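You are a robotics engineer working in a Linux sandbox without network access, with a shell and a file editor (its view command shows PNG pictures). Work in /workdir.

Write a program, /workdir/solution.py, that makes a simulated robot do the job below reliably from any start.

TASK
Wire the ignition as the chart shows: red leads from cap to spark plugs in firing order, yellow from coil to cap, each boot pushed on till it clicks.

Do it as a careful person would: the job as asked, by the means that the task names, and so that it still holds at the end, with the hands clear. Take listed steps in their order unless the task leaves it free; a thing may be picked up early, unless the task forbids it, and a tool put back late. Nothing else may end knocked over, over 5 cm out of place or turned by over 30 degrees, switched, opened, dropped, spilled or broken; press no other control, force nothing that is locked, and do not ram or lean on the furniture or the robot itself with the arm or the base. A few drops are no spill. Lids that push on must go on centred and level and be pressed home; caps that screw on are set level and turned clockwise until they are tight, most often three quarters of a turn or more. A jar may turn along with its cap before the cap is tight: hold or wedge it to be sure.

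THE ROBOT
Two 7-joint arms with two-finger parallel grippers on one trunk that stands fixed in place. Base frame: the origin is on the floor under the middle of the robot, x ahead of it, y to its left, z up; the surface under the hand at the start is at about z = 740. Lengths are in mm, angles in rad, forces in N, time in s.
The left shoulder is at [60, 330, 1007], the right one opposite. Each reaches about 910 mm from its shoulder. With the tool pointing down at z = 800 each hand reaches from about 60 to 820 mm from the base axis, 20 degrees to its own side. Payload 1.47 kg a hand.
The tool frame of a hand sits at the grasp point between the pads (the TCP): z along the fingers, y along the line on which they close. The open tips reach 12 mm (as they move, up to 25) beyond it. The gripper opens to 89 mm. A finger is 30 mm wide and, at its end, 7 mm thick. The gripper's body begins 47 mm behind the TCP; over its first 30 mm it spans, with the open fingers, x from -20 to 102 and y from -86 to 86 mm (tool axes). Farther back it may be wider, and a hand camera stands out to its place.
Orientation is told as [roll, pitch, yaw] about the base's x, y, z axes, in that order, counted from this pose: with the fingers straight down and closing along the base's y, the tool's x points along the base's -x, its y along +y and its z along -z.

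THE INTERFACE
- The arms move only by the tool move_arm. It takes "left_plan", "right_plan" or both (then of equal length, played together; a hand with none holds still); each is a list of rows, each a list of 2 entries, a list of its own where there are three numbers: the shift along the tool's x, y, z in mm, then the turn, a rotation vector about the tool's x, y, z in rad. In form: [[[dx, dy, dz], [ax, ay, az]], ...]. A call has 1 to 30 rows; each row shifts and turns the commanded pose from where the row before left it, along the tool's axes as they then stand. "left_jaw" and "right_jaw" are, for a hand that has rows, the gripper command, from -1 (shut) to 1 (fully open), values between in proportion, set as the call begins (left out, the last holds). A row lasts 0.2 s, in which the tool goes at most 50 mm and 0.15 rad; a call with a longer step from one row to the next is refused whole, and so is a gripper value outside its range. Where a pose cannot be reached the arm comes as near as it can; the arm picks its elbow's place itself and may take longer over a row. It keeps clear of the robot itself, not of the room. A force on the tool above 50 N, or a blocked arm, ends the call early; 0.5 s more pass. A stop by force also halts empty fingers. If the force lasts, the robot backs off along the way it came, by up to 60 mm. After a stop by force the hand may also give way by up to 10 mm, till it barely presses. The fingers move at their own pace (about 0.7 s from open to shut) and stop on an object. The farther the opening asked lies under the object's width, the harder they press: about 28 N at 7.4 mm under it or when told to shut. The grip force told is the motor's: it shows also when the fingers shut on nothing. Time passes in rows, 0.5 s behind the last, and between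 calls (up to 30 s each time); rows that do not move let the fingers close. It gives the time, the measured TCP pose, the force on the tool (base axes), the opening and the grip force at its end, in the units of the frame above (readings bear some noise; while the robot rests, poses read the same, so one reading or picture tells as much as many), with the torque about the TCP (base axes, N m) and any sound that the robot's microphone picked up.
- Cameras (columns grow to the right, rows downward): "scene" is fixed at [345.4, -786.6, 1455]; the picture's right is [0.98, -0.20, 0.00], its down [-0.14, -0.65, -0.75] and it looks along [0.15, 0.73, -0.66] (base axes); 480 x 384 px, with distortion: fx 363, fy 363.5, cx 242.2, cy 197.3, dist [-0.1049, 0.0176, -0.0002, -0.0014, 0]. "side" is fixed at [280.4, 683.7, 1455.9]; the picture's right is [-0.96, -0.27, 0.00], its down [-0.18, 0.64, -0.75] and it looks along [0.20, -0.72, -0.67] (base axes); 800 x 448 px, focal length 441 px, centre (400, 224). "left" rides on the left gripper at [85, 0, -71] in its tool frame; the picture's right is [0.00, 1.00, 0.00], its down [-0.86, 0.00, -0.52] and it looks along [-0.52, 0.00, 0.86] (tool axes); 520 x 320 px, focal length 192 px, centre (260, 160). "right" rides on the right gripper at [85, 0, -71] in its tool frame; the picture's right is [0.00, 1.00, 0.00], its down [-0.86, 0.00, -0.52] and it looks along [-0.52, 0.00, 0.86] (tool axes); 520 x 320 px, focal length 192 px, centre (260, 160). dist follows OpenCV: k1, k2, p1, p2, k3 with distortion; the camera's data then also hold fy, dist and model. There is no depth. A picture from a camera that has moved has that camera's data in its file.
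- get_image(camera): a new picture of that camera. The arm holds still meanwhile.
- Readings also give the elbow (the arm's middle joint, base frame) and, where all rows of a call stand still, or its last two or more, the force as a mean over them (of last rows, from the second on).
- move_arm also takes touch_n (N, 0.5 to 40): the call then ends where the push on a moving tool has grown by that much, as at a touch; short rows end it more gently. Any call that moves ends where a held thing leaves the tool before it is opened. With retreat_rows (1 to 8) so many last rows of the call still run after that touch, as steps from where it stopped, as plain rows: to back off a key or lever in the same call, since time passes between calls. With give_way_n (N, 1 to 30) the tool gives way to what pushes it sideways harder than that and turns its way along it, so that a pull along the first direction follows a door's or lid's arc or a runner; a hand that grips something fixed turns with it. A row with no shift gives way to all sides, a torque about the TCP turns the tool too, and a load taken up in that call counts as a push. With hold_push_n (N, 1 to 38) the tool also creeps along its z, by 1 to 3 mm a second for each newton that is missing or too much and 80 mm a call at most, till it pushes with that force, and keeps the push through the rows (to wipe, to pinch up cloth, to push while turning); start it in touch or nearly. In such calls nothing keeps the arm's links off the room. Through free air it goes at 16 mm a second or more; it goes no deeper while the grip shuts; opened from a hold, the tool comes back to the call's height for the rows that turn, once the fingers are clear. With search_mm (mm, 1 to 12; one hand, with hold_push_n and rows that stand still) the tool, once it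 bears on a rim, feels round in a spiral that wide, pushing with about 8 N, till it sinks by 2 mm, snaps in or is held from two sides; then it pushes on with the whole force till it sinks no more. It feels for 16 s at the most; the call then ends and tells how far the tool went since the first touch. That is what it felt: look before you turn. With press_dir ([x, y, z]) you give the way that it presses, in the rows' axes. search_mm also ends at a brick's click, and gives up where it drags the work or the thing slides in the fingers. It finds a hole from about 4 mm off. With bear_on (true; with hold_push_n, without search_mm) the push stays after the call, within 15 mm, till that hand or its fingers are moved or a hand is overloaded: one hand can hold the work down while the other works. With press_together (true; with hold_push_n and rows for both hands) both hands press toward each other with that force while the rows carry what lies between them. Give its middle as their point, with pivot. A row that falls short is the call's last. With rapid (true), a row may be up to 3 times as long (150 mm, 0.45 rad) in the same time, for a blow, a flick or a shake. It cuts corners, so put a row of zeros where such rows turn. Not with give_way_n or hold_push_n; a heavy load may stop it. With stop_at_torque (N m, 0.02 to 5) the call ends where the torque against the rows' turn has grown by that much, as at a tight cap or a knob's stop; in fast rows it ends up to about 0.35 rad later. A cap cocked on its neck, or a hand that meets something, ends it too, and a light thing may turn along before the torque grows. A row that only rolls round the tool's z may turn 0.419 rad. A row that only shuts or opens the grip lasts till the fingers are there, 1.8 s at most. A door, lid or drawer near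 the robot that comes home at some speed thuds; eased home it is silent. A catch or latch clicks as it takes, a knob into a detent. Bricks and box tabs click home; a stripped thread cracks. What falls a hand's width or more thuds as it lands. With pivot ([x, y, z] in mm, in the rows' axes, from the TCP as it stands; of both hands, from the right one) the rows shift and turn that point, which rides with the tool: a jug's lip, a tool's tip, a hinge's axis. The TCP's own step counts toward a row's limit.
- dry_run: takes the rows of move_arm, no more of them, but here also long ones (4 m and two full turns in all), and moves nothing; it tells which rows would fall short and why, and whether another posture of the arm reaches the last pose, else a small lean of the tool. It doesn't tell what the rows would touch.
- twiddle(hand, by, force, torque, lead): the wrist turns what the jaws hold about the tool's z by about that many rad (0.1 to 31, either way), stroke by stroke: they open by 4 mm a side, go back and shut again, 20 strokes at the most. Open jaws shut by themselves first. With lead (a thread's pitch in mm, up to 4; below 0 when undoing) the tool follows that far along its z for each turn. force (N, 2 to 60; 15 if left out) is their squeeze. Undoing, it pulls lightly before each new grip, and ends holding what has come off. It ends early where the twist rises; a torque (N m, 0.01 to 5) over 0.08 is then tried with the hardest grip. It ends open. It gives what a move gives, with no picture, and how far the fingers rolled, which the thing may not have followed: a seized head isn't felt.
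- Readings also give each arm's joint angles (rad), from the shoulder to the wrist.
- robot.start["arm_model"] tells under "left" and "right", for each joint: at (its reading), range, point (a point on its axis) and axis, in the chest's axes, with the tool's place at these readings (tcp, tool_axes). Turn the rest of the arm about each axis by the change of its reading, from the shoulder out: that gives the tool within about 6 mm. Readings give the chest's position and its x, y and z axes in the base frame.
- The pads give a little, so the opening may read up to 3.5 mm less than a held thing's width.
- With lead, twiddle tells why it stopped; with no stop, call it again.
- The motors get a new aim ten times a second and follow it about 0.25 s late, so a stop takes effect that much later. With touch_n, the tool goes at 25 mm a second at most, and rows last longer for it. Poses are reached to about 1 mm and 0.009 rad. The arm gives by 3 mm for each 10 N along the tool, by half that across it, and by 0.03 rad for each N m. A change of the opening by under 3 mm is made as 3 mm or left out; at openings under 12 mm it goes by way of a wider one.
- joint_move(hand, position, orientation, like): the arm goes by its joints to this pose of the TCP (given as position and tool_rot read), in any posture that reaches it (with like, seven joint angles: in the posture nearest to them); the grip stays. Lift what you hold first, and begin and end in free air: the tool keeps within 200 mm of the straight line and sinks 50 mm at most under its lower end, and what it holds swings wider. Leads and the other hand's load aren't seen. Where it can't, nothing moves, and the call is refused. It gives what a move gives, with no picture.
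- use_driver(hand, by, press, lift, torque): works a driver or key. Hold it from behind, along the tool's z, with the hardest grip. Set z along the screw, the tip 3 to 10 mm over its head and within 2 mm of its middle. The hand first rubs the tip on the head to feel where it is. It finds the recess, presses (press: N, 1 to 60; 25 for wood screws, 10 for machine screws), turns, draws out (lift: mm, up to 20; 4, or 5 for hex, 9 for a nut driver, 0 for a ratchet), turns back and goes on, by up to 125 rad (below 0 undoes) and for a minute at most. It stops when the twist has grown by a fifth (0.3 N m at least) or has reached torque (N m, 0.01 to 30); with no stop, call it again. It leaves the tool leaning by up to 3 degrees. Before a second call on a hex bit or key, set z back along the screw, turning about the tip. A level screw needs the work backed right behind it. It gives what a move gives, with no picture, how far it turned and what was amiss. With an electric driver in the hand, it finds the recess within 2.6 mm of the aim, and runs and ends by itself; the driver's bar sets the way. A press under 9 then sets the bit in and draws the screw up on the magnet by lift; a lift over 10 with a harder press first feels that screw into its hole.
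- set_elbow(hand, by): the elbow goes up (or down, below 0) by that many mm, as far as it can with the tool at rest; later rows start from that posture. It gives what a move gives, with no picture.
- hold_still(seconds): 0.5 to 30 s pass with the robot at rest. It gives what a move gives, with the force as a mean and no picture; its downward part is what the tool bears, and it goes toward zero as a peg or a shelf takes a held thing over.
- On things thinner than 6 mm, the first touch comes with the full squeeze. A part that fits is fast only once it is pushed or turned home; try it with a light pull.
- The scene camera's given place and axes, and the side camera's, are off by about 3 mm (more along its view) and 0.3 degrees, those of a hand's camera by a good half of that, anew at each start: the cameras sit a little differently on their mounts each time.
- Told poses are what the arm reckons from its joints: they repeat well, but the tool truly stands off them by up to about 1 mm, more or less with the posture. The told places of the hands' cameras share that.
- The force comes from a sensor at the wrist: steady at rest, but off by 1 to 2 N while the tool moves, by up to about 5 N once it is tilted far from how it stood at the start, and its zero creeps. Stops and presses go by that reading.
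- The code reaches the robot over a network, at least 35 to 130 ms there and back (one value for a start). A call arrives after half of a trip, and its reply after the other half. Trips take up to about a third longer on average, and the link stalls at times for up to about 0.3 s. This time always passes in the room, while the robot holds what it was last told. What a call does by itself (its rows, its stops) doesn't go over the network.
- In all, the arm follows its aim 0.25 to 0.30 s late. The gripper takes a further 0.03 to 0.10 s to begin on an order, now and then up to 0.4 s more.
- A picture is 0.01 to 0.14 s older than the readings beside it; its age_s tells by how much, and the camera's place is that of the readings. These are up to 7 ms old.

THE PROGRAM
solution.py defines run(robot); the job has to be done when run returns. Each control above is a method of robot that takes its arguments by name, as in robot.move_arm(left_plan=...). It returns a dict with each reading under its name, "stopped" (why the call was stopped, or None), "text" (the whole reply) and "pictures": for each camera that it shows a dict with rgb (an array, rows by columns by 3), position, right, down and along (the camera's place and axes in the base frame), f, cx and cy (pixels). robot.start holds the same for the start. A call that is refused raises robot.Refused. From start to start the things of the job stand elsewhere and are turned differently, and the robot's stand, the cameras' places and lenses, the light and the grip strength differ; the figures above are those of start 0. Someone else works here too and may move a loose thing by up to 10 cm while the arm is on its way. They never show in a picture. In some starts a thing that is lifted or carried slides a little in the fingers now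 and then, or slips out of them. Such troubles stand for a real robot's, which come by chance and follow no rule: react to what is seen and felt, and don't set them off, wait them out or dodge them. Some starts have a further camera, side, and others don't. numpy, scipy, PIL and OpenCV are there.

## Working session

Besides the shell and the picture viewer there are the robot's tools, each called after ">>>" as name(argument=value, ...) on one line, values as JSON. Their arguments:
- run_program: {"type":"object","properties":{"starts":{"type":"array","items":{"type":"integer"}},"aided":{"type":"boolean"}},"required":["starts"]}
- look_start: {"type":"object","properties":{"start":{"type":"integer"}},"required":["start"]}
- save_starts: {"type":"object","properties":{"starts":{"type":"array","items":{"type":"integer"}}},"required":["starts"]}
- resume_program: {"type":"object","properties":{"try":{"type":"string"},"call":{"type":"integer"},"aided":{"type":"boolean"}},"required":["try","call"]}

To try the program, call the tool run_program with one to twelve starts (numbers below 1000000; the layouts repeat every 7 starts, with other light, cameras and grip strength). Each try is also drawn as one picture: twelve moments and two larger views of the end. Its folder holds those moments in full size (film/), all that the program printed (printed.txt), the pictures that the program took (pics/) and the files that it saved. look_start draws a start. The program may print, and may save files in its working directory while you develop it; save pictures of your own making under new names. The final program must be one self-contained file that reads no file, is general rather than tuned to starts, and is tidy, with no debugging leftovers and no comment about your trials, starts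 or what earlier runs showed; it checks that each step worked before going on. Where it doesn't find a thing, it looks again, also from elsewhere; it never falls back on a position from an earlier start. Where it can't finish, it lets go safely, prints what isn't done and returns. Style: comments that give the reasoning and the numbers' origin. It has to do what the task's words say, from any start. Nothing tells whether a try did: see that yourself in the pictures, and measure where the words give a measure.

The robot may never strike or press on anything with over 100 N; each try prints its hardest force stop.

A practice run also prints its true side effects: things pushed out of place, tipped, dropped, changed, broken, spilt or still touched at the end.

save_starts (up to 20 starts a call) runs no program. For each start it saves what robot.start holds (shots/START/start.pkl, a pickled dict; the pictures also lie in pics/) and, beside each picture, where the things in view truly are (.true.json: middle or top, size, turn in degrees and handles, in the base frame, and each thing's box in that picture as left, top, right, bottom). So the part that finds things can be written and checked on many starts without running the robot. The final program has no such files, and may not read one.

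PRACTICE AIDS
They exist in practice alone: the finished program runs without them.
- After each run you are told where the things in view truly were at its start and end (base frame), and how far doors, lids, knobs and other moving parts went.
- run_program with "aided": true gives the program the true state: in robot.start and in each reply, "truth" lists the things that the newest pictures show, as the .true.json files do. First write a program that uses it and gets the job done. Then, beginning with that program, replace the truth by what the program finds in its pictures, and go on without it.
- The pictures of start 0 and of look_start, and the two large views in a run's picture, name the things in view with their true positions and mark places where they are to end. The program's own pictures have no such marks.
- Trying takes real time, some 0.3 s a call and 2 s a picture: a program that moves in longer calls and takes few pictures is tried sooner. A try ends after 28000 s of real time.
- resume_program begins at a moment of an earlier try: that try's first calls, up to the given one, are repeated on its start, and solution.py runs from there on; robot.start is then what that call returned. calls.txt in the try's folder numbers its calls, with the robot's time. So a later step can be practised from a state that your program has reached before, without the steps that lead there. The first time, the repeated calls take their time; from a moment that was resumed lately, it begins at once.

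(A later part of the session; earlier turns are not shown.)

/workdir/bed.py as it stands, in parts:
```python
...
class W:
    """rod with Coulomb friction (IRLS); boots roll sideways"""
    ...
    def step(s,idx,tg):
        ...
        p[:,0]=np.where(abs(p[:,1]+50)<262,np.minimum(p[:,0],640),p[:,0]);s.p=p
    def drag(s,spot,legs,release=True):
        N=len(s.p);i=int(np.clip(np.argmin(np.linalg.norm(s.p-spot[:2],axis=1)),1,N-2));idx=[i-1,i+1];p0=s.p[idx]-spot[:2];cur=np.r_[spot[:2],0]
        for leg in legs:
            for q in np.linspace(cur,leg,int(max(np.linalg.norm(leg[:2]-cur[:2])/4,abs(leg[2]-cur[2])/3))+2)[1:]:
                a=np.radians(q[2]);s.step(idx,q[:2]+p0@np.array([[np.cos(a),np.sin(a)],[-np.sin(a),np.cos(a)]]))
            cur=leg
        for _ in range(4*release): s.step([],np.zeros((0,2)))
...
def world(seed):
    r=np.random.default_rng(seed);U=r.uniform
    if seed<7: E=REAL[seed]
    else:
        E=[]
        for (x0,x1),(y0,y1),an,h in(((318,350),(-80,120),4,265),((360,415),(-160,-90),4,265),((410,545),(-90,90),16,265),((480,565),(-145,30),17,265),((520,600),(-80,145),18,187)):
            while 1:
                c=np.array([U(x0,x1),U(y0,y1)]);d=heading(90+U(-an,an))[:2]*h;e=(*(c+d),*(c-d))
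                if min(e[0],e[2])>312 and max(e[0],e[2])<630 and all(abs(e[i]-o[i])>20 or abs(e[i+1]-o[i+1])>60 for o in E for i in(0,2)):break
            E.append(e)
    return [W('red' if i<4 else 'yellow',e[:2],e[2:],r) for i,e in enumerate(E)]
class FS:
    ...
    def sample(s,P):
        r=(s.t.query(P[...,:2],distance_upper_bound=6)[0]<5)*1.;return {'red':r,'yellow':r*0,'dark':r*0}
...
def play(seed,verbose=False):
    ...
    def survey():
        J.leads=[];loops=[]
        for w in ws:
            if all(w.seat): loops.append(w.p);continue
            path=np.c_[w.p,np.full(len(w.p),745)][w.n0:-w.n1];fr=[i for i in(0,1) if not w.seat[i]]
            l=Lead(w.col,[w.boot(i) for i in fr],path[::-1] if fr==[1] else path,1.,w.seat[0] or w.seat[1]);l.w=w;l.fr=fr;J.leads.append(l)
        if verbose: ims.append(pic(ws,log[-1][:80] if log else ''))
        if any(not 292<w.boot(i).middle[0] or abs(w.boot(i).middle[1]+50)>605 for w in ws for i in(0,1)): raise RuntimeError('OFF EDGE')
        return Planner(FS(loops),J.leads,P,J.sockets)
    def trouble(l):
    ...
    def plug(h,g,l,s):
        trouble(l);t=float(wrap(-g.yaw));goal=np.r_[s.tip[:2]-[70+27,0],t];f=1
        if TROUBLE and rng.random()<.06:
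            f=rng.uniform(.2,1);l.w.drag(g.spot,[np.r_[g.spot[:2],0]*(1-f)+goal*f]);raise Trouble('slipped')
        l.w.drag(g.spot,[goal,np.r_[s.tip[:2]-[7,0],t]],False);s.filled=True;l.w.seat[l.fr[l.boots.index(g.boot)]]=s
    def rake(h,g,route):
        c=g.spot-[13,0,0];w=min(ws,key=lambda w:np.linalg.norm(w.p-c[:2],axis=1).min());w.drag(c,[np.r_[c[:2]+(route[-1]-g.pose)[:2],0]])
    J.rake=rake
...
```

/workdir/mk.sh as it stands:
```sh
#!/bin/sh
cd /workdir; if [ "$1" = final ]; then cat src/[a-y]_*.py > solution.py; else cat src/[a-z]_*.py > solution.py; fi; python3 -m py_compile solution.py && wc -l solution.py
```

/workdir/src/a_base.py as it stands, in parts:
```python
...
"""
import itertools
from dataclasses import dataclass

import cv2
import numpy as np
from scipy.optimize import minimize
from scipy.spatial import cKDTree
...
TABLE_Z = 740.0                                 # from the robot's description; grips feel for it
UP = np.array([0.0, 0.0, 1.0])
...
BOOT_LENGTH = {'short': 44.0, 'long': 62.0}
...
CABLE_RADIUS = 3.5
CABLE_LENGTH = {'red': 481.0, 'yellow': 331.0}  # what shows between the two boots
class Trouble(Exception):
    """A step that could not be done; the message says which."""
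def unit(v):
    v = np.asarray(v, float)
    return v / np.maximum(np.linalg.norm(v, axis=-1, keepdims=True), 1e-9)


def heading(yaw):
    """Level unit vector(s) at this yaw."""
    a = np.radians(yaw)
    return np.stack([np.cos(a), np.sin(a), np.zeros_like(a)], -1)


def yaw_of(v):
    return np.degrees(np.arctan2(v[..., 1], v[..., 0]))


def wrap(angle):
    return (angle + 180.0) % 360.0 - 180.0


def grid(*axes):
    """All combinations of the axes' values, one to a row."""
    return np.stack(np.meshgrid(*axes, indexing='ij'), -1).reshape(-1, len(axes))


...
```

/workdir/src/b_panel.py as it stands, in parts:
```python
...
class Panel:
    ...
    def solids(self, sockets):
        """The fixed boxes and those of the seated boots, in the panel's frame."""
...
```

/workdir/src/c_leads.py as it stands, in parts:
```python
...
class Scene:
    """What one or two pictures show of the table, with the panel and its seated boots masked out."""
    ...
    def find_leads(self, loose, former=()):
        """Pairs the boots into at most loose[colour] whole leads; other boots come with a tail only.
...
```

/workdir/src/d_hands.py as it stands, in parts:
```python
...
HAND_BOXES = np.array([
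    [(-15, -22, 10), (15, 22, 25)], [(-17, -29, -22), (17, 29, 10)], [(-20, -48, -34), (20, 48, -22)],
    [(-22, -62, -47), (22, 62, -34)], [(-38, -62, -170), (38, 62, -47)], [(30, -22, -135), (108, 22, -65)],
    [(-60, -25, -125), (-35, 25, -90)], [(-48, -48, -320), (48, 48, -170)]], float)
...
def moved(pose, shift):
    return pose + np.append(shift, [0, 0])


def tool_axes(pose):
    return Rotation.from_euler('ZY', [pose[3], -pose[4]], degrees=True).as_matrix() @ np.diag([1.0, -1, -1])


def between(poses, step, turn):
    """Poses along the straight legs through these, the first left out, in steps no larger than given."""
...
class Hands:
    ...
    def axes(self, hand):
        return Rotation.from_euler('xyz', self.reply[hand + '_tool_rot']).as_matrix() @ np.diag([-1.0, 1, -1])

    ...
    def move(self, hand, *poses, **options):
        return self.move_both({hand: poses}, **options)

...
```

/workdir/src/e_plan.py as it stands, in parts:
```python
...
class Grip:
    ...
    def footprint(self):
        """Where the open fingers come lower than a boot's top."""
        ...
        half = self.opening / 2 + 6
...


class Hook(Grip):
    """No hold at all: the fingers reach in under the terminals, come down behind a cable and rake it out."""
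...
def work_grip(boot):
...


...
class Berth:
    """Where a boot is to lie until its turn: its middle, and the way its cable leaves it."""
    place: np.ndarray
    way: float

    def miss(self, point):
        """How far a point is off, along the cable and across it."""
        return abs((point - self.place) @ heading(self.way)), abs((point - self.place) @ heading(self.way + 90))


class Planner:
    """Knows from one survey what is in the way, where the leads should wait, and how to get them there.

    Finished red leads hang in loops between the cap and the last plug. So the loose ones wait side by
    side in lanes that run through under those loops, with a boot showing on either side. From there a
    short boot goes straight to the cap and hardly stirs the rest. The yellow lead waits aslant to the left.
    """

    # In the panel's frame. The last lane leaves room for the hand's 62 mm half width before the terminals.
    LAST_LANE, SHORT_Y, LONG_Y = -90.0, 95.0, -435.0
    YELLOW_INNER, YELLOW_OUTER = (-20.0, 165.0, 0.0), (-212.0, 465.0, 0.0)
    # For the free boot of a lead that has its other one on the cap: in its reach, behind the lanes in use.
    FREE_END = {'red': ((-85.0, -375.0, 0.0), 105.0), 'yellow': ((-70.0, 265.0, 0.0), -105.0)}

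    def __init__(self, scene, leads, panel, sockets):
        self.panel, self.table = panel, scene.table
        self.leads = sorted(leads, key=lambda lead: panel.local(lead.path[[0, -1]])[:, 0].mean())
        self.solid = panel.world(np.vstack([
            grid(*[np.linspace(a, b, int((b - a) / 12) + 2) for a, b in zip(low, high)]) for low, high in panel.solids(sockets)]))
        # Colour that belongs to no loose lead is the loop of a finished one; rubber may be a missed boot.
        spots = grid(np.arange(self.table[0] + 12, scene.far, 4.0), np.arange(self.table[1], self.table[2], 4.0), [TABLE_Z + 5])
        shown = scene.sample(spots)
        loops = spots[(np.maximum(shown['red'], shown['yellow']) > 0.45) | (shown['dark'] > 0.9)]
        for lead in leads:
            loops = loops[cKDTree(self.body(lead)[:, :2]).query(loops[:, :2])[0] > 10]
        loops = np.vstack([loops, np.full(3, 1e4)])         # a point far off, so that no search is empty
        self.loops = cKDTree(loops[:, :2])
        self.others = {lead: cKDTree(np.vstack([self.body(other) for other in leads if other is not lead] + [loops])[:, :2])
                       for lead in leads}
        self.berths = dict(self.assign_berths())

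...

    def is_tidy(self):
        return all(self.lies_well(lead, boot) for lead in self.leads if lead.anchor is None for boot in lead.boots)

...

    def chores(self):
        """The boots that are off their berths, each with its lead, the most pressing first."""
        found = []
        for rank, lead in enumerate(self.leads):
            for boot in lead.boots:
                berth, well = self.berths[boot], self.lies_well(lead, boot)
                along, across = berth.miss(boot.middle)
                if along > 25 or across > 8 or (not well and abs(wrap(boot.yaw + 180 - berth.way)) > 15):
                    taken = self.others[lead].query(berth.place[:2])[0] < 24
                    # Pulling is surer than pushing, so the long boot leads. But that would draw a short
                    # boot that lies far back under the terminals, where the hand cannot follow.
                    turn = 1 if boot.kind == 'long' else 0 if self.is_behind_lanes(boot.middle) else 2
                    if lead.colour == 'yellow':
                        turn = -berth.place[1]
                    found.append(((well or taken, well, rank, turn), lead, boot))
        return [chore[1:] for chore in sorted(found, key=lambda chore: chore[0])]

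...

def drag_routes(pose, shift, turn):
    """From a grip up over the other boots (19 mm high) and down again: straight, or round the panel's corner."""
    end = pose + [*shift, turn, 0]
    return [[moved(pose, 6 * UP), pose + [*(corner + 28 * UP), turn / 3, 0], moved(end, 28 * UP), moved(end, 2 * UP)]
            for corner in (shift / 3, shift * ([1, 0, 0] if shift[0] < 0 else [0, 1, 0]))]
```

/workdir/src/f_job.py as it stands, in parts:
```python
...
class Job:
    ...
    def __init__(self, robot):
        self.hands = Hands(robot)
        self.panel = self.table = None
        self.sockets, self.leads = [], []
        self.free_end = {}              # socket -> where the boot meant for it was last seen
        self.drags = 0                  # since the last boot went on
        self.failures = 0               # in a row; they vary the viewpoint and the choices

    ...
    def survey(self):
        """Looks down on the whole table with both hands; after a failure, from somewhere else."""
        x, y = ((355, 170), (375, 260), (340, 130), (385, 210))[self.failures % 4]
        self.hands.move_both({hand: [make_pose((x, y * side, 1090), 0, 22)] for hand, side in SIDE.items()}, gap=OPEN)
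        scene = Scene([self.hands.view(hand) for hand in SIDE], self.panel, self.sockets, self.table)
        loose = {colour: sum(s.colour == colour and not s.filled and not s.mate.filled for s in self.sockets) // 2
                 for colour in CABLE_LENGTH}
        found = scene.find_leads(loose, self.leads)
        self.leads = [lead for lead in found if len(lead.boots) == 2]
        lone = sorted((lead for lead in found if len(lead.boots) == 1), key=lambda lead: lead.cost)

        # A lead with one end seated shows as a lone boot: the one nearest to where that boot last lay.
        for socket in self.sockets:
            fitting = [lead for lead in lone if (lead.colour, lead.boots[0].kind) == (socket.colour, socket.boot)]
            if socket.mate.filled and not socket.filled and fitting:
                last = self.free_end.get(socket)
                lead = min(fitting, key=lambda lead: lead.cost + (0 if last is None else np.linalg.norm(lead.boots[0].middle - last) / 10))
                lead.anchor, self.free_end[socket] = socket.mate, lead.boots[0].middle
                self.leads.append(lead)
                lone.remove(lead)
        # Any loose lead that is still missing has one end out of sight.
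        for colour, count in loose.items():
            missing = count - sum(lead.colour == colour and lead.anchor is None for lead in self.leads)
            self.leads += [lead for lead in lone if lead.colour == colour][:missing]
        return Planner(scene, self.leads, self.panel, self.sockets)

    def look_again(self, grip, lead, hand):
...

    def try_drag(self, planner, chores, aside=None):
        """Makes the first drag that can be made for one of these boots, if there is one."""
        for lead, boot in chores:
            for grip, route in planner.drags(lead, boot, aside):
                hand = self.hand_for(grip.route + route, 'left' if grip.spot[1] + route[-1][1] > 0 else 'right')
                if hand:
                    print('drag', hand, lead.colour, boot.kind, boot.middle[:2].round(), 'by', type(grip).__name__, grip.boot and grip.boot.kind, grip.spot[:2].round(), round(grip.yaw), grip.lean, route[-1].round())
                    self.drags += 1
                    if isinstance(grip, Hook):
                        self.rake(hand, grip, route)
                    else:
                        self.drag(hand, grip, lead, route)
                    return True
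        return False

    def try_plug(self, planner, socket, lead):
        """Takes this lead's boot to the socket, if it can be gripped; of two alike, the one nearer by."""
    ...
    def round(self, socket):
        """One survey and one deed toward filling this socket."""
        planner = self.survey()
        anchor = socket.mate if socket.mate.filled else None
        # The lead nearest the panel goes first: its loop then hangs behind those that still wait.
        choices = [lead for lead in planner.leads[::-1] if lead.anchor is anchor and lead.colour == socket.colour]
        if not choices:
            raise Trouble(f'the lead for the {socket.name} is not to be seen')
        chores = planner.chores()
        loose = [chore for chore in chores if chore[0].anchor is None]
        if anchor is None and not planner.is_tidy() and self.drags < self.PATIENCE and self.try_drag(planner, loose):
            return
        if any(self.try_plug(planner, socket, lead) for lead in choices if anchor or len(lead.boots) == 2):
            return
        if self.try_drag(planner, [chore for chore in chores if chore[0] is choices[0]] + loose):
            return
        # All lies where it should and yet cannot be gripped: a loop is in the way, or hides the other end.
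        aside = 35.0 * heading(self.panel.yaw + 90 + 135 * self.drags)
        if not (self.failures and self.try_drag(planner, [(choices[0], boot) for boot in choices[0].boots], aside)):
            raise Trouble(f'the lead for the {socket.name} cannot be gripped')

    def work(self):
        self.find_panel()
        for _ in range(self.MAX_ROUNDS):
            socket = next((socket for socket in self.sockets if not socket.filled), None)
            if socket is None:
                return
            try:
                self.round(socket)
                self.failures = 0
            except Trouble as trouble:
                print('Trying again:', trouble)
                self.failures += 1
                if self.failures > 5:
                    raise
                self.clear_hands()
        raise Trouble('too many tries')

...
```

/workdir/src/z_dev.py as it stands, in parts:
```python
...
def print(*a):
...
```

View /workdir/v/a.png

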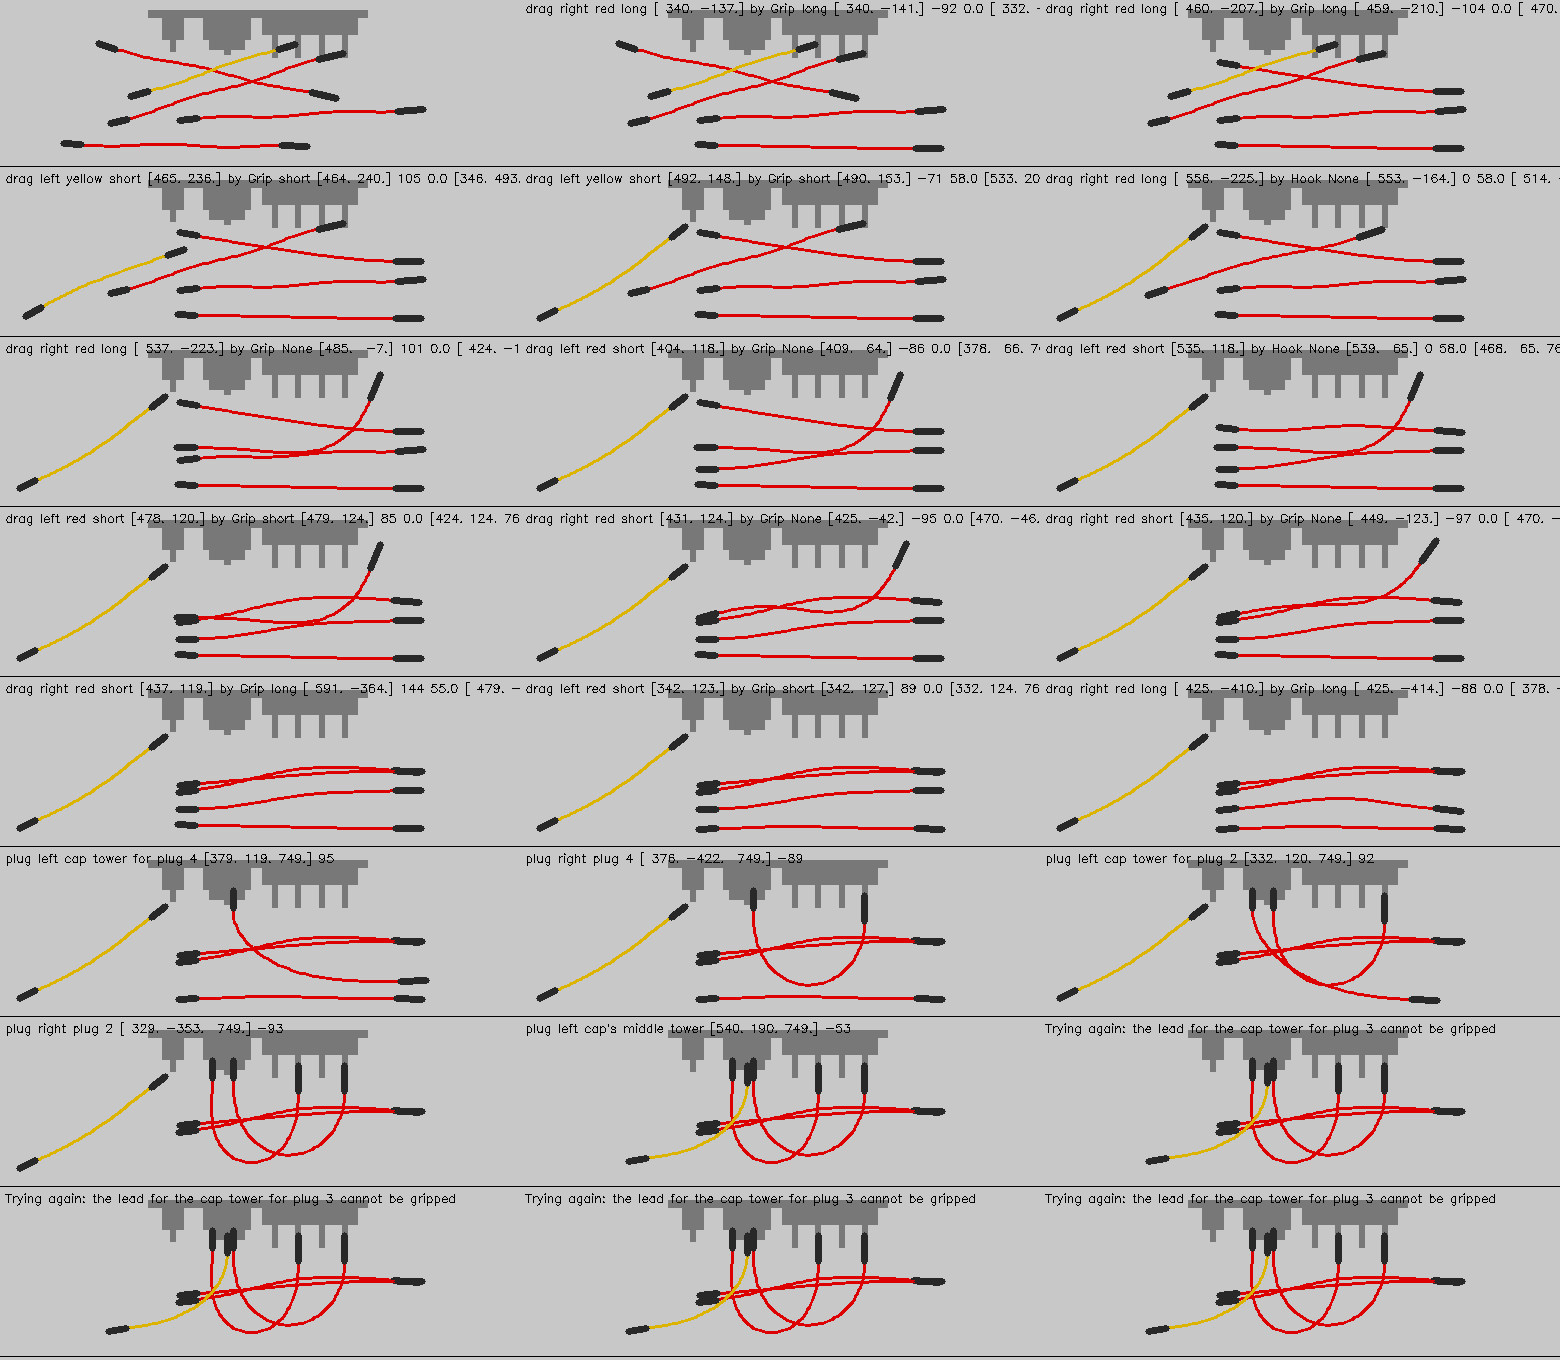

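```bash
cd /workdir && python3 - <<'E'
s=open('src/e_plan.py').read()
a=s.index('    def __init__(self, scene, leads, panel, sockets):')
s=s[:a]+'''    BEYOND_COIL = 265.0     # from here on a boot can be gripped however far back it lies

    def __init__(self, scene, leads, panel, sockets):
        """The leads come in the order of their lanes, from front to back."""
        self.leads, self.panel, self.table = leads, panel, scene.table
        self.solid = panel.world(np.vstack([
            grid(*[np.linspace(a, b, int((b - a) / 12) + 2) for a, b in zip(low, high)]) for low, high in panel.solids(sockets)]))
        # Colour that belongs to no loose lead is the loop of a finished one; rubber may be a missed boot.
        spots = grid(np.arange(self.table[0] + 12, scene.far, 4.0), np.arange(self.table[1], self.table[2], 4.0), [TABLE_Z + 5])
        shown = scene.sample(spots)
        loops = spots[(np.maximum(shown['red'], shown['yellow']) > 0.45) | (shown['dark'] > 0.9)]
        for lead in leads:
            loops = loops[cKDTree(self.body(lead)[:, :2]).query(loops[:, :2])[0] > 10]
        loops = np.vstack([loops, np.full(3, 1e4)])         # a point far off, so that no search is empty
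        self.loops = cKDTree(loops[:, :2])
        self.others = {lead: cKDTree(np.vstack([self.body(other) for other in leads if other is not lead] + [loops])[:, :2])
                       for lead in leads}
        self.berths = dict(self.assign_berths())

    @staticmethod
    def body(lead):
        """Points that outline a lead on the table."""
        marks = grid(np.linspace(-0.42, 0.45, 9), [-6.0, 0.0, 6.0])
        return np.vstack([lead.path] + [boot.middle + marks[:, :1] * BOOT_LENGTH[boot.kind] * heading(boot.yaw)
                                        + marks[:, 1:] * heading(boot.yaw + 90) for boot in lead.boots])

    def assign_berths(self):
        panel = self.panel
        first = panel.local(np.array([self.table[0] + 42, panel.origin[1], TABLE_Z]))[0]
        lanes = enumerate(np.linspace(first, self.LAST_LANE, 4))
        for lead in self.leads:
            if lead.anchor is not None:
                place, way = self.FREE_END[lead.colour]
                yield lead.boots[0], Berth((lead.colour, 'free end'), panel.world(place), panel.yaw + way)
                continue
            if lead.colour == 'red':
                lane, x = next(lanes)
                left, right = panel.world([(x, self.SHORT_Y, 0), (x, self.LONG_Y, 0)])
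            else:
                lane, (left, right) = 'yellow', panel.world([self.YELLOW_OUTER, self.YELLOW_INNER])
            for boot in lead.boots:
                is_left = boot.kind == 'short' if lead.colour == 'red' else boot.middle[1] > lead.path[:, 1].mean()
                here, there = (left, right) if is_left else (right, left)
                yield boot, Berth((lane, 'left' if is_left else 'right'), here, float(yaw_of(there - here)))

    def hits_panel(self, poses, margin=5.0):
        for pose in between([poses[0]] + list(poses), 20.0, 10.0):
            local = (self.solid[np.linalg.norm(self.solid - pose[:3], axis=1) < 330] - pose[:3]) @ tool_axes(pose)
            if np.any(np.all((local[:, None] > HAND_BOXES[:, 0] - margin) & (local[:, None] < HAND_BOXES[:, 1] + margin), -1)):
                return True
        return False

    def is_free(self, grip, lead):
        room = self.others[lead].query(grip.footprint[:, :2])[0].min()
        return room > CABLE_RADIUS + 2 and grip.spot[0] > self.table[0] + 5 and not self.hits_panel(grip.route)

    def is_behind_lanes(self, point):
        return self.panel.local(point)[0] > self.LAST_LANE + 15

    def lies_well(self, lead, boot):
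        """Whether a boot is near its berth, off the table's edge, and could be taken for pushing on."""
        inward, across = self.berths[boot].miss(boot.middle)
        return abs(inward) < 40 and across < 50 and boot.middle[0] > self.table[0] + 28 and self.is_free(work_grip(boot), lead)

    def is_tidy(self):
        return all(self.lies_well(lead, boot) for lead in self.leads if lead.anchor is None for boot in lead.boots)

    def chores(self, tries):
        """The boots that should be moved, each with its lead: lane by lane, but those last that have
        had their share of drags. tries counts the drags by the berths' names."""
        found = []
        for rank, lead in enumerate(self.leads):
            for boot in lead.boots:
                berth, well = self.berths[boot], self.lies_well(lead, boot)
                inward, across = berth.miss(boot.middle)
                if not well or inward > 25 or across > 11:
                    # A boot well off its lane goes before the pull on the other end, which might draw it
                    # under the terminals. A short one is in most danger of that.
                    urge = (across > 25) * (1 + (boot.kind == 'short' and lead.colour == 'red' and self.is_behind_lanes(boot.middle)))
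                    found.append(((tries[berth.name] // (1 if well else 4), rank, -urge, -inward), lead, boot))
        return [chore[1:] for chore in sorted(found, key=lambda chore: chore[0])]

    def holds(self, lead, boot):
        """Grips to move this boot by: each with its distance from the boot along the lead, and the way
        in which the lead runs on from there."""
        def on_boot(held):
            for turn in (0, 180):
                yield Grip(held.middle + 4 * heading(held.yaw), wrap(held.yaw + turn), 0.0, held)
            yield work_grip(held)
            yield Grip(held.middle, wrap(held.yaw + 180), 55.0, held, True)

        for grip in on_boot(boot):
            yield grip, (boot.middle - grip.spot) @ heading(boot.yaw), boot.yaw + 180
        path = lead.path if boot is lead.boots[0] else lead.path[::-1]
        # A lone boot's trace is only sure near that boot.
        for i in range(4, len(path) - 4 if len(lead.boots) == 2 else 20, 2):
            distance, way = BOOT_LENGTH[boot.kind] / 2 + i * Scene.STEP, float(yaw_of(path[i + 2] - path[i - 2]))
            for turn in (0, 180):
                yield Grip(path[i], wrap(way + turn), 0.0), distance, way
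            if self.is_behind_lanes(boot.middle) and self.is_behind_lanes(path[i]) and abs(heading(way) @ self.panel.axes[1]) > 0.7:
                # The fingers' slanting underside meets the cable 11 mm from their corner.
                yield Hook(path[i] + 12 * self.panel.axes[0], self.panel.yaw, 58.0), distance, way
        for other in lead.boots:
            for grip in on_boot(other) if other is not boot else ():
                yield grip, CABLE_LENGTH[lead.colour] + BOOT_LENGTH[boot.kind] / 2 + np.linalg.norm(grip.spot - other.rear), other.yaw

    def drags(self, lead, boot, forced):
        """Ways to bring a boot toward its berth, the best first: (grip, poses).

        A rake is less exact than a grip, so it ranks like one that is 100 mm farther off. Forced moves
        are for a boot that nothing else helps; they may disturb the other leads."""
        for grip, distance, way in sorted(self.holds(lead, boot), key=lambda hold: max(hold[1], 20) + 100 * isinstance(hold[0], Hook)):
            if isinstance(grip, Hook):
                routes, margin = self.rake_routes(grip, lead, forced), 0.0      # a rake feels its way
            else:
                shift, turn = self.shove(grip, boot) if forced else self.lay(grip, distance, way, lead, boot)
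                worth_it = max(np.linalg.norm(shift), abs(turn) * (distance < 100)) > 8 + distance / 20
                routes, margin = drag_routes(grip.pose, shift, turn) if worth_it and self.is_free(grip, lead) else [], 5.0
            for route in routes:
                if not self.hits_panel(grip.route + route + [moved(route[-1], 140 * UP)], margin):
                    yield grip, route
                    break

    def lay(self, grip, distance, way, lead, boot):
        """The shift and turn that take the gripped part to its own place in the lane.

        The cable is stiff and the boots roll, so the lead follows much like a rod. But a long stretch
        that is pushed bows out to either side; the part then only goes sideways."""
        berth = self.berths[boot]
        shift = (berth.place + distance * heading(berth.way) - grip.spot) * [1, 1, 0]
        along = shift @ heading(berth.way)
        if lead.anchor is None and (distance if along < 0 else CABLE_LENGTH[lead.colour] + 50 - distance) > 130:
            shift -= along * heading(berth.way)
        return shift, float(np.clip(wrap(berth.way - way), -100, 100))

    def shove(self, grip, boot):
        """The shift that pushes a boot on along the panel: out from under it, or past a close neighbour."""
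        side = np.sign(heading(boot.yaw) @ self.panel.axes[1])
        way_out = self.panel.local(boot.middle)[1] - (self.BEYOND_COIL if side > 0 else self.LONG_Y)
        length = np.clip(-side * way_out, 0, 180 if self.is_behind_lanes(boot.middle) else 55)
        return np.array([min(self.LAST_LANE - self.panel.local(grip.spot)[0], 0), side * length, 0]) @ self.panel.axes, 0.0

    def rake_routes(self, hook, lead, forced):
        """The stroke out to the last lane, which stops short of other leads unless it is forced."""
        strokes = np.arange(10.0, self.panel.local(hook.spot)[0] - self.LAST_LANE - 8, 4.0)
        room = self.others[lead].query((hook.spot - np.outer(strokes + 12, self.panel.axes[0]))[:, :2])[0]
        strokes = strokes[forced | (np.minimum.accumulate(room) > 22)]
        # The hand's body lies low behind the fingers, where it would press on loops near their boots.
        under_hand = hook.spot + grid(np.arange(-70, 1, 10.0), np.arange(-60, 61, 10.0), [0]) @ self.panel.axes
        if len(strokes) < 4 or self.loops.query(under_hand[:, :2])[0].min() < 8:
            return []
        return [[moved(hook.pose, -strokes[-1] * self.panel.axes[0])]]


'''+s[s.index('def drag_routes'):]
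s=s.replace('''    place: np.ndarray
    way: float

    def miss(self, point):
        """How far a point is off, along the cable and across it."""
        return abs((point - self.place) @ heading(self.way)), abs(''','''    name: tuple
    place: np.ndarray
    way: float

    def miss(self, point):
        """How far a point is off: the way of the cable, and to either side."""
        return (point - self.place) @ heading(self.way), abs(''')
s=s.replace("LAST_LANE, SHORT_Y, LONG_Y = -90.0, 95.0, -435.0","LAST_LANE, SHORT_Y, LONG_Y = -90.0, 100.0, -440.0")
s=s.replace("-105.0)}\n\n    BEYOND","-105.0)}\n    BEYOND")
open('src/e_plan.py','w').write(s)

s=open('src/a_base.py').read()
s=s.replace("import itertools\n","import itertools\nfrom collections import Counter\n").replace("import minimize","import linear_sum_assignment, minimize")
open('src/a_base.py','w').write(s)

s=open('src/f_job.py').read()
s=s.replace("        self.drags = 0                  # since the last boot went on\n","        self.drags = Counter()          # for each berth, since the last boot went on\n")
s=s.replace("self.drags = 0","self.drags.clear()").replace("self.drags += 1","self.drags[planner.berths[boot].name] += 1")
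s=s.replace("def try_drag(self, planner, chores, aside=None):","def try_drag(self, planner, chores, forced=False):").replace("planner.drags(lead, boot, aside)","planner.drags(lead, boot, forced)").replace("print('drag', hand,","print('drag', 'F' * forced, hand,")
s=s.replace('''        found = scene.find_leads(loose, self.leads)
''','''        former, found = self.leads, scene.find_leads(loose, self.leads)
''').replace('''        return Planner(scene, self.leads, self.panel, self.sockets)
''','''        self.leads = in_lane_order(self.leads, former, self.panel)
        return Planner(scene, self.leads, self.panel, self.sockets)
''')
a=s.index("        chores = planner.chores()");b=s.index('    def work(')
s=s[:a]+'''        chores = planner.chores(self.drags)
        loose = [(lead, boot) for lead, boot in chores if lead.anchor is None]
        amiss = [(lead, boot) for lead, boot in loose if not planner.lies_well(lead, boot)]
        if anchor is None and amiss and sum(self.drags.values()) < self.PATIENCE:
            if self.try_drag(planner, loose) or self.try_drag(planner, amiss, forced=True):
                return
        if any(self.try_plug(planner, socket, lead) for lead in choices if anchor or len(lead.boots) == 2):
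            return
        own = [(choices[0], boot) for boot in choices[0].boots]
        if not (self.try_drag(planner, own + loose) or self.failures and self.try_drag(planner, own, forced=True)):
            raise Trouble(f'the lead for the {socket.name} cannot be gripped')

'''+s[b:]
open('src/f_job.py','w').write(s)
s=open('src/e_plan.py').read()
a=s.index("    def is_tidy(");b=s.index("    def chores(")
s=s[:a]+s[b:]+'''

def in_lane_order(leads, former, panel):
    """The leads from front to back. While the same ones are loose they keep their former order, lest
    two be sent to one lane. A boot under the terminals counts 30 mm more: its lead is slow to move."""
    def depth(lead):
        ends = panel.local(lead.path[[0, -1]])
        return ends[:, 0].mean() + 30 * np.sum((ends[:, 0] > Planner.LAST_LANE + 15) & (abs(ends[:, 1] + 70) < 200))

    def change(old, new):
        return 1e3 * (old.colour != new.colour) + sum(
            np.sqrt(min(np.linalg.norm(boot.middle - other.middle) for other in old.boots)) for boot in new.boots)

    if leads and len(leads) == len(former) and {lead.anchor for lead in leads} == {lead.anchor for lead in former}:
        return [leads[k] for k in linear_sum_assignment([[change(old, new) for new in leads] for old in former])[1]]
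    return sorted(leads, key=depth)
'''
open('src/e_plan.py','w').write(s)

s=open('bed.py').read()
s=s.replace("J.leads=[];loops=[]","former=J.leads;J.leads=[];loops=[]").replace("        return Planner(FS(loops)","        J.leads=in_lane_order(J.leads,former,P)\n        return Planner(FS(loops)")
s=s.replace("    def drag(s,spot,legs,release=True):","""    def rad(s):
        r=np.full(len(s.p),4.5);r[:s.n0]=r[-s.n1:]=9;return r
    def shove(s,old,free,done=()):
        for o in s.world:
            if o is s or o in done or any(o.seat): continue
            D=np.linalg.norm(s.p[:,None]-o.p[None],axis=2);pen=s.rad()[:,None]+o.rad()-D
            if pen.max()<=0: continue
            D0=np.linalg.norm(old[:,None]-o.p[None],axis=2);over=(D0<.5*(s.rad()[:,None]+o.rad())+.8).any(1)
            over=np.convolve(over,np.ones(9),'same')>0;pen[over|free]=0
            pen[((s.p-old)[:,None]*(o.p[None]-old[:,None])).sum(-1)<=0]=0
            js=[];tg=[]
            while pen.max()>.3:
                i,j=np.unravel_index(np.argmax(pen),pen.shape);t=unit(o.p[min(j+1,len(o.p)-1)]-o.p[max(j-1,0)]);n=t[::-1]*[-1,1]
                n=n*np.sign(n@(o.p[j]-old[i]));js.append(j);tg.append(o.p[j]+n*max(s.rad()[i]+o.rad()[j]-n@(o.p[j]-s.p[i]),0)*min(1,pen[i,j]/2));pen[:,max(j-6,0):j+7]=0
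            if js: q=o.p.copy();o.step(js,np.array(tg));o.shove(q,np.zeros(len(q),bool),done+(s,))
    def drag(s,spot,legs,release=True,lift=9):""")
s=s.replace("a=np.radians(q[2]);s.step(idx,q[:2]+p0@np.array([[np.cos(a),np.sin(a)],[-np.sin(a),np.cos(a)]]))","a=np.radians(q[2]);old=s.p;s.step(idx,q[:2]+p0@np.array([[np.cos(a),np.sin(a)],[-np.sin(a),np.cos(a)]]));s.shove(old,abs(np.arange(N)-i)<lift)")
s=s.replace("    return [W('red' if i<4 else 'yellow',e[:2],e[2:],r) for i,e in enumerate(E)]","    ws=[W('red' if i<4 else 'yellow',e[:2],e[2:],r) for i,e in enumerate(E)]\n    for w in ws:w.world=ws\n    return ws")
s=s.replace("(route[-1]-g.pose)[:2],0]])","(route[-1]-g.pose)[:2],0]],lift=0)").replace("np.r_[s.tip[:2]-[7,0],t]],False)","np.r_[s.tip[:2]-[7,0],t]],False,28)").replace("*(1-f)+goal*f])","*(1-f)+goal*f],lift=28)")
open('bed.py','w').write(s)
E
export OMP_NUM_THREADS=1 OPENBLAS_NUM_THREADS=1; time python3 bed.py 0 40; ./mk.sh
```

```text
drags [9, 15, 9, 14, 41, 9, 9, 34, 18, 29, 11, 18, 10, 36, 39, 9, 11, 10, 43, 36, 26, 18, 39, 8, 53, 12, 11, 14, 48, 9, 7, 53, 13, 9, 59, 13, 10, 19, 11, 20] 21.55
[(10, "the lead for the cap's middle tower cannot be gripped", 11), (15, "the lead for the cap's middle tower cannot be gripped", 9), (24, 'too many tries', 53), (27, "the lead for the cap's middle tower cannot be gripped", 14), (31, 'too many tries', 53), (34, 'too many tries', 59)]
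1259 solution.py
real	1m44.400s
user	3m21.235s
sys	0m0.463s
```

```bash
cd /workdir && ls && wc -l src/*.py && cat src/a_base.py src/d_hands.py
```

```text
__pycache__
bed.py
dev.py
exp1.py
exp2.py
exp3.py
exp4.py
exp5.py
exp6.py
exp7.py
exp8.py
exp9.py
geo.py
kin.py
lib0.py
lib1.py
mk.sh
mont.py
old
pics
runs
shots
solution.py
src
start0
sv.py
t1.py
t2.py
t3.py
t4.py
t5.py
t6.py
t7.py
t8.py
tri.py
v
  127 src/a_base.py
  158 src/b_panel.py
  246 src/c_leads.py
  120 src/d_hands.py
  261 src/e_plan.py
  298 src/f_job.py
   49 src/z_dev.py
 1259 total
"""Wires the ignition trainer: four red leads from cap to plugs, the yellow one from cap to coil.

The chart reads "Firing order 1-3-4-2, clockwise from the white mark. Long boots go on the plugs."
The hand cameras find the panel and trace the leads on the table. Boots that lie badly are first
dragged into the open. Then one boot at a time is gripped from above and behind and pushed on
until it clicks. Lengths are in mm, forces in N and angles in degrees, in the base frame.
"""
import itertools
from collections import Counter
from dataclasses import dataclass

import cv2
import numpy as np
from scipy.optimize import linear_sum_assignment, minimize
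from scipy.spatial import cKDTree
from scipy.spatial.transform import Rotation

FIRING_ORDER = (1, 3, 4, 2)
TABLE_Z = 740.0                                 # from the robot's description; grips feel for it
UP = np.array([0.0, 0.0, 1.0])

# Sizes of the leads, measured on the parts. A boot is a tube with a 9 mm cone toward its cable.
BOOT_LENGTH = {'short': 44.0, 'long': 62.0}
BOOT_RADIUS = {'short': 9.5, 'long': 9.0}
BOOT_DEPTH = {'short': 20.0, 'long': 39.0}      # how far a seated boot covers its terminal
CONE = 9.0
CABLE_RADIUS = 3.5
CABLE_LENGTH = {'red': 481.0, 'yellow': 331.0}  # what shows between the two boots


class Trouble(Exception):
    """A step that could not be done; the message says which."""


def unit(v):
    v = np.asarray(v, float)
    return v / np.maximum(np.linalg.norm(v, axis=-1, keepdims=True), 1e-9)


def heading(yaw):
    """Level unit vector(s) at this yaw."""
    a = np.radians(yaw)
    return np.stack([np.cos(a), np.sin(a), np.zeros_like(a)], -1)


def yaw_of(v):
    return np.degrees(np.arctan2(v[..., 1], v[..., 0]))


def wrap(angle):
    return (angle + 180.0) % 360.0 - 180.0


def grid(*axes):
    """All combinations of the axes' values, one to a row."""
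    return np.stack(np.meshgrid(*axes, indexing='ij'), -1).reshape(-1, len(axes))


def blur(image, sigma):
    return cv2.GaussianBlur(image, (0, 0), sigma)


def lookup(image, u, v, outside=0.0):
    """Bilinear values of an image at any array of pixel places."""
    count = u.size
    places = np.zeros((2, -(-count // 1024) * 1024), np.float32)    # remap takes no very long rows
    places[0, :count], places[1, :count] = u.ravel(), v.ravel()
    values = cv2.remap(image, places[0].reshape(-1, 1024), places[1].reshape(-1, 1024),
                       cv2.INTER_LINEAR, borderValue=(outside,) * 4)
    return values.reshape((-1,) + image.shape[2:])[:count].reshape(u.shape + image.shape[2:])


# ---------------------------------------------------------------------------------- pictures

class View:
    """A hand camera's picture, with colours taken relative to the table's own."""

    FINGER_ROW = 176        # the finger tips reach up to this row of the picture

    def __init__(self, picture, side_shift=0.0):
        self.axes = np.array([picture['right'], picture['down'], picture['along']], float)
        self.position = np.array(picture['position'], float) + side_shift * self.axes[0]
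        self.f = picture['f']
        self.centre = np.array([picture['cx'], picture['cy']]) - 0.5
        rgb = np.asarray(picture['rgb'], np.float32)
        self.width = rgb.shape[1]
        spots = grid(np.arange(310, 600, 8.0), np.arange(-500, 500, 8.0), [TABLE_Z])
        spots = spots[self.sees(spots)]
        table = self.at(rgb, spots) if len(spots) > 50 else rgb[:self.FINGER_ROW].reshape(-1, 3)
        self.rgb = rgb / np.maximum(np.median(table, axis=0), 1).astype(np.float32)

    def project(self, points):
        local = (points - self.position) @ self.axes.T
        pixel = self.f * local[..., :2] / np.maximum(local[..., 2:], 1.0) + self.centre
        return pixel[..., 0], pixel[..., 1]

    def ray(self, u, v):
        return unit(np.append((np.array([u, v]) - self.centre) / self.f, 1.0) @ self.axes)

    def at(self, image, points, outside=0.0):
        return lookup(image, *self.project(points), outside)

    def sees(self, points):
        """Which points lie in the picture and not behind its fingers."""
        return self.shows(*self.project(points))

    def shows(self, u, v):
        # The half-shut fingers fill a wedge that is 96 pixels wide at their tips.
        beside = (np.abs(u - self.centre[0]) > 48 + v - self.FINGER_ROW) & (v < 270)
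        return (u > 1) & (u < self.width - 2) & (v > 1) & ((v < self.FINGER_ROW) | beside)


def camera_side_shift(pictures):
    """How far a hand camera sits to the right of its told place, from where the fingers mirror.

    Of pictures from different poses the brightest value of each pixel is kept, which wipes out
    dark things behind the fingers. The rows used show the pads, about 108 mm from the lens.
    """
    red = np.max([np.asarray(p['rgb'], np.float32)[180:215, :, 0] for p in pictures], axis=0)
    edges = np.abs(cv2.Sobel(blur(red, 1.0), cv2.CV_32F, 1, 0))
    rows, offsets = np.meshgrid(np.arange(edges.shape[0]), np.arange(10, 60, 0.5))
    middle = pictures[0]['cx'] - 0.5
    shifts = np.arange(-12, 12, 0.1)
    match = [np.sum(lookup(edges, middle + s - offsets, rows) * lookup(edges, middle + s + offsets, rows))
             for s in shifts]
    return -shifts[np.argmax(match)] * 108.0 / pictures[0]['f']


# ---------------------------------------------------------------------------------- the hands

# A pose is (x, y, z, yaw, lean) of the TCP. The fingers close on a level line; at lean 0 they point
# down, and a lean swings them forward, toward the yaw, with the camera on top.
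SIDE = {'left': 1.0, 'right': -1.0}
OPEN = 30.0                 # 5 mm to spare on each side of a boot, yet slim between its neighbours
OPEN_FOR_CABLE = 18.0
FULL_GAP = 88.8
TIP_Z, TIP_HALF = 24.5, 15.0                    # end and half width of a nearly shut finger

# Boxes round the hand at that opening, in the tool's frame: pads, fingers, knuckles (two), body,
# camera, the box under the body, wrist.
HAND_BOXES = np.array([
    [(-15, -22, 10), (15, 22, 25)], [(-17, -29, -22), (17, 29, 10)], [(-20, -48, -34), (20, 48, -22)],
    [(-22, -62, -47), (22, 62, -34)], [(-38, -62, -170), (38, 62, -47)], [(30, -22, -135), (108, 22, -65)],
    [(-60, -25, -125), (-35, 25, -90)], [(-48, -48, -320), (48, 48, -170)]], float)


def make_pose(position, yaw, lean):
    return np.array([*position, yaw, lean], float)


def moved(pose, shift):
    return pose + np.append(shift, [0, 0])


def tool_axes(pose):
    return Rotation.from_euler('ZY', [pose[3], -pose[4]], degrees=True).as_matrix() @ np.diag([1.0, -1, -1])


def between(poses, step, turn):
    """Poses along the straight legs through these, the first left out, in steps no larger than given."""
    result = []
    for a, b in zip(poses, poses[1:]):
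        count = int(np.ceil(max(np.linalg.norm(b[:3] - a[:3]) / step, np.linalg.norm(b[3:] - a[3:]) / turn, 1)))
        result += list(np.linspace(a, b, count + 1)[1:])
    return result


def looking_at(spot, yaw, height, lean):
    """The pose that has the camera this high over the table and the spot 50 rows over its middle."""
    ahead = height * np.tan(np.radians(lean - 31.0 + 14.5))    # the camera looks 31 degrees under the fingers
    pose = make_pose((*(spot - ahead * heading(yaw))[:2], TABLE_Z + height), yaw, lean)
    return moved(pose, -tool_axes(pose) @ [85.0, 0, -71.0])


class Hands:
    """Moves the two hands through poses and keeps the newest readings."""

    def __init__(self, robot):
        self.robot, self.reply = robot, robot.start
        self.side_shift = {hand: 0.0 for hand in SIDE}
        # The wrists start half a turn from yaw 0, each wound its own way.
        self.yaw = {'left': -170.0, 'right': 170.0}
        self.heard = []

    def axes(self, hand):
        return Rotation.from_euler('xyz', self.reply[hand + '_tool_rot']).as_matrix() @ np.diag([-1.0, 1, -1])

    def pose(self, hand):
        axes = self.axes(hand)
        yaw = self.yaw[hand] + wrap(yaw_of(axes[:, 1]) + 90 - self.yaw[hand])
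        return make_pose(self.reply[hand + '_position'], yaw, np.degrees(np.arctan2(axes[2, 0], -axes[2, 2])))

    def gap(self, hand):
        return self.reply[hand + '_finger_gap']

    def rows(self, hand, poses, step, turn):
        rows, position, axes = [], self.pose(hand)[:3], self.axes(hand)
        for pose in between([self.pose(hand)] + list(poses), step, turn):
            goal = tool_axes(pose)
            rows.append([((pose[:3] - position) @ axes).tolist(), Rotation.from_matrix(axes.T @ goal).as_rotvec().tolist()])
            position, axes = pose[:3], goal
        return rows

    def call(self, **arguments):
        """One move_arm call; tells whether it ran to its end."""
        self.reply = self.robot.move_arm(**arguments)
        if self.reply.get('heard'):
            self.heard.append(str(self.reply['heard']))
        for hand in SIDE:
            self.yaw[hand] = self.pose(hand)[3]
        return not self.reply['stopped']

    def move_both(self, routes, gap=None, step=45.0, **options):
        """Each hand named goes through its poses; a row turns 7.5 degrees, under the 0.15 rad allowed."""
        plans = {hand: self.rows(hand, poses, step, 7.5) for hand, poses in routes.items()}
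        length = max(map(len, plans.values()))
        for first in range(0, length, 20):      # under half a turn a call, so the yaw can be followed
            arguments = dict(options)
            for hand, rows in plans.items():
                arguments[hand + '_plan'] = (rows + [[[0, 0, 0], [0, 0, 0]]] * (length - len(rows)))[first:first + 20]
                if gap is not None:
                    arguments[hand + '_jaw'] = 2 * gap / FULL_GAP - 1
            if not self.call(**arguments):
                return False
        return True

    def move(self, hand, *poses, **options):
        return self.move_both({hand: poses}, **options)

    def shift(self, hand, shift, **options):
        return self.move(hand, moved(self.pose(hand), shift), **options)

    def set_gap(self, hand, gap):
        self.call(**{hand + '_plan': [[[0, 0, 0], [0, 0, 0]]], hand + '_jaw': 2 * gap / FULL_GAP - 1})

    def can_reach(self, hand, poses):
        try:
            return 'fall short' not in self.robot.dry_run(**{hand + '_plan': self.rows(hand, poses, 400.0, 40.0)})['text']
        except self.robot.Refused:
            return False

    def picture(self, hand):
        return self.robot.get_image(camera=hand)['pictures'][hand]

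    def view(self, hand):
        return View(self.picture(hand), self.side_shift[hand])
```

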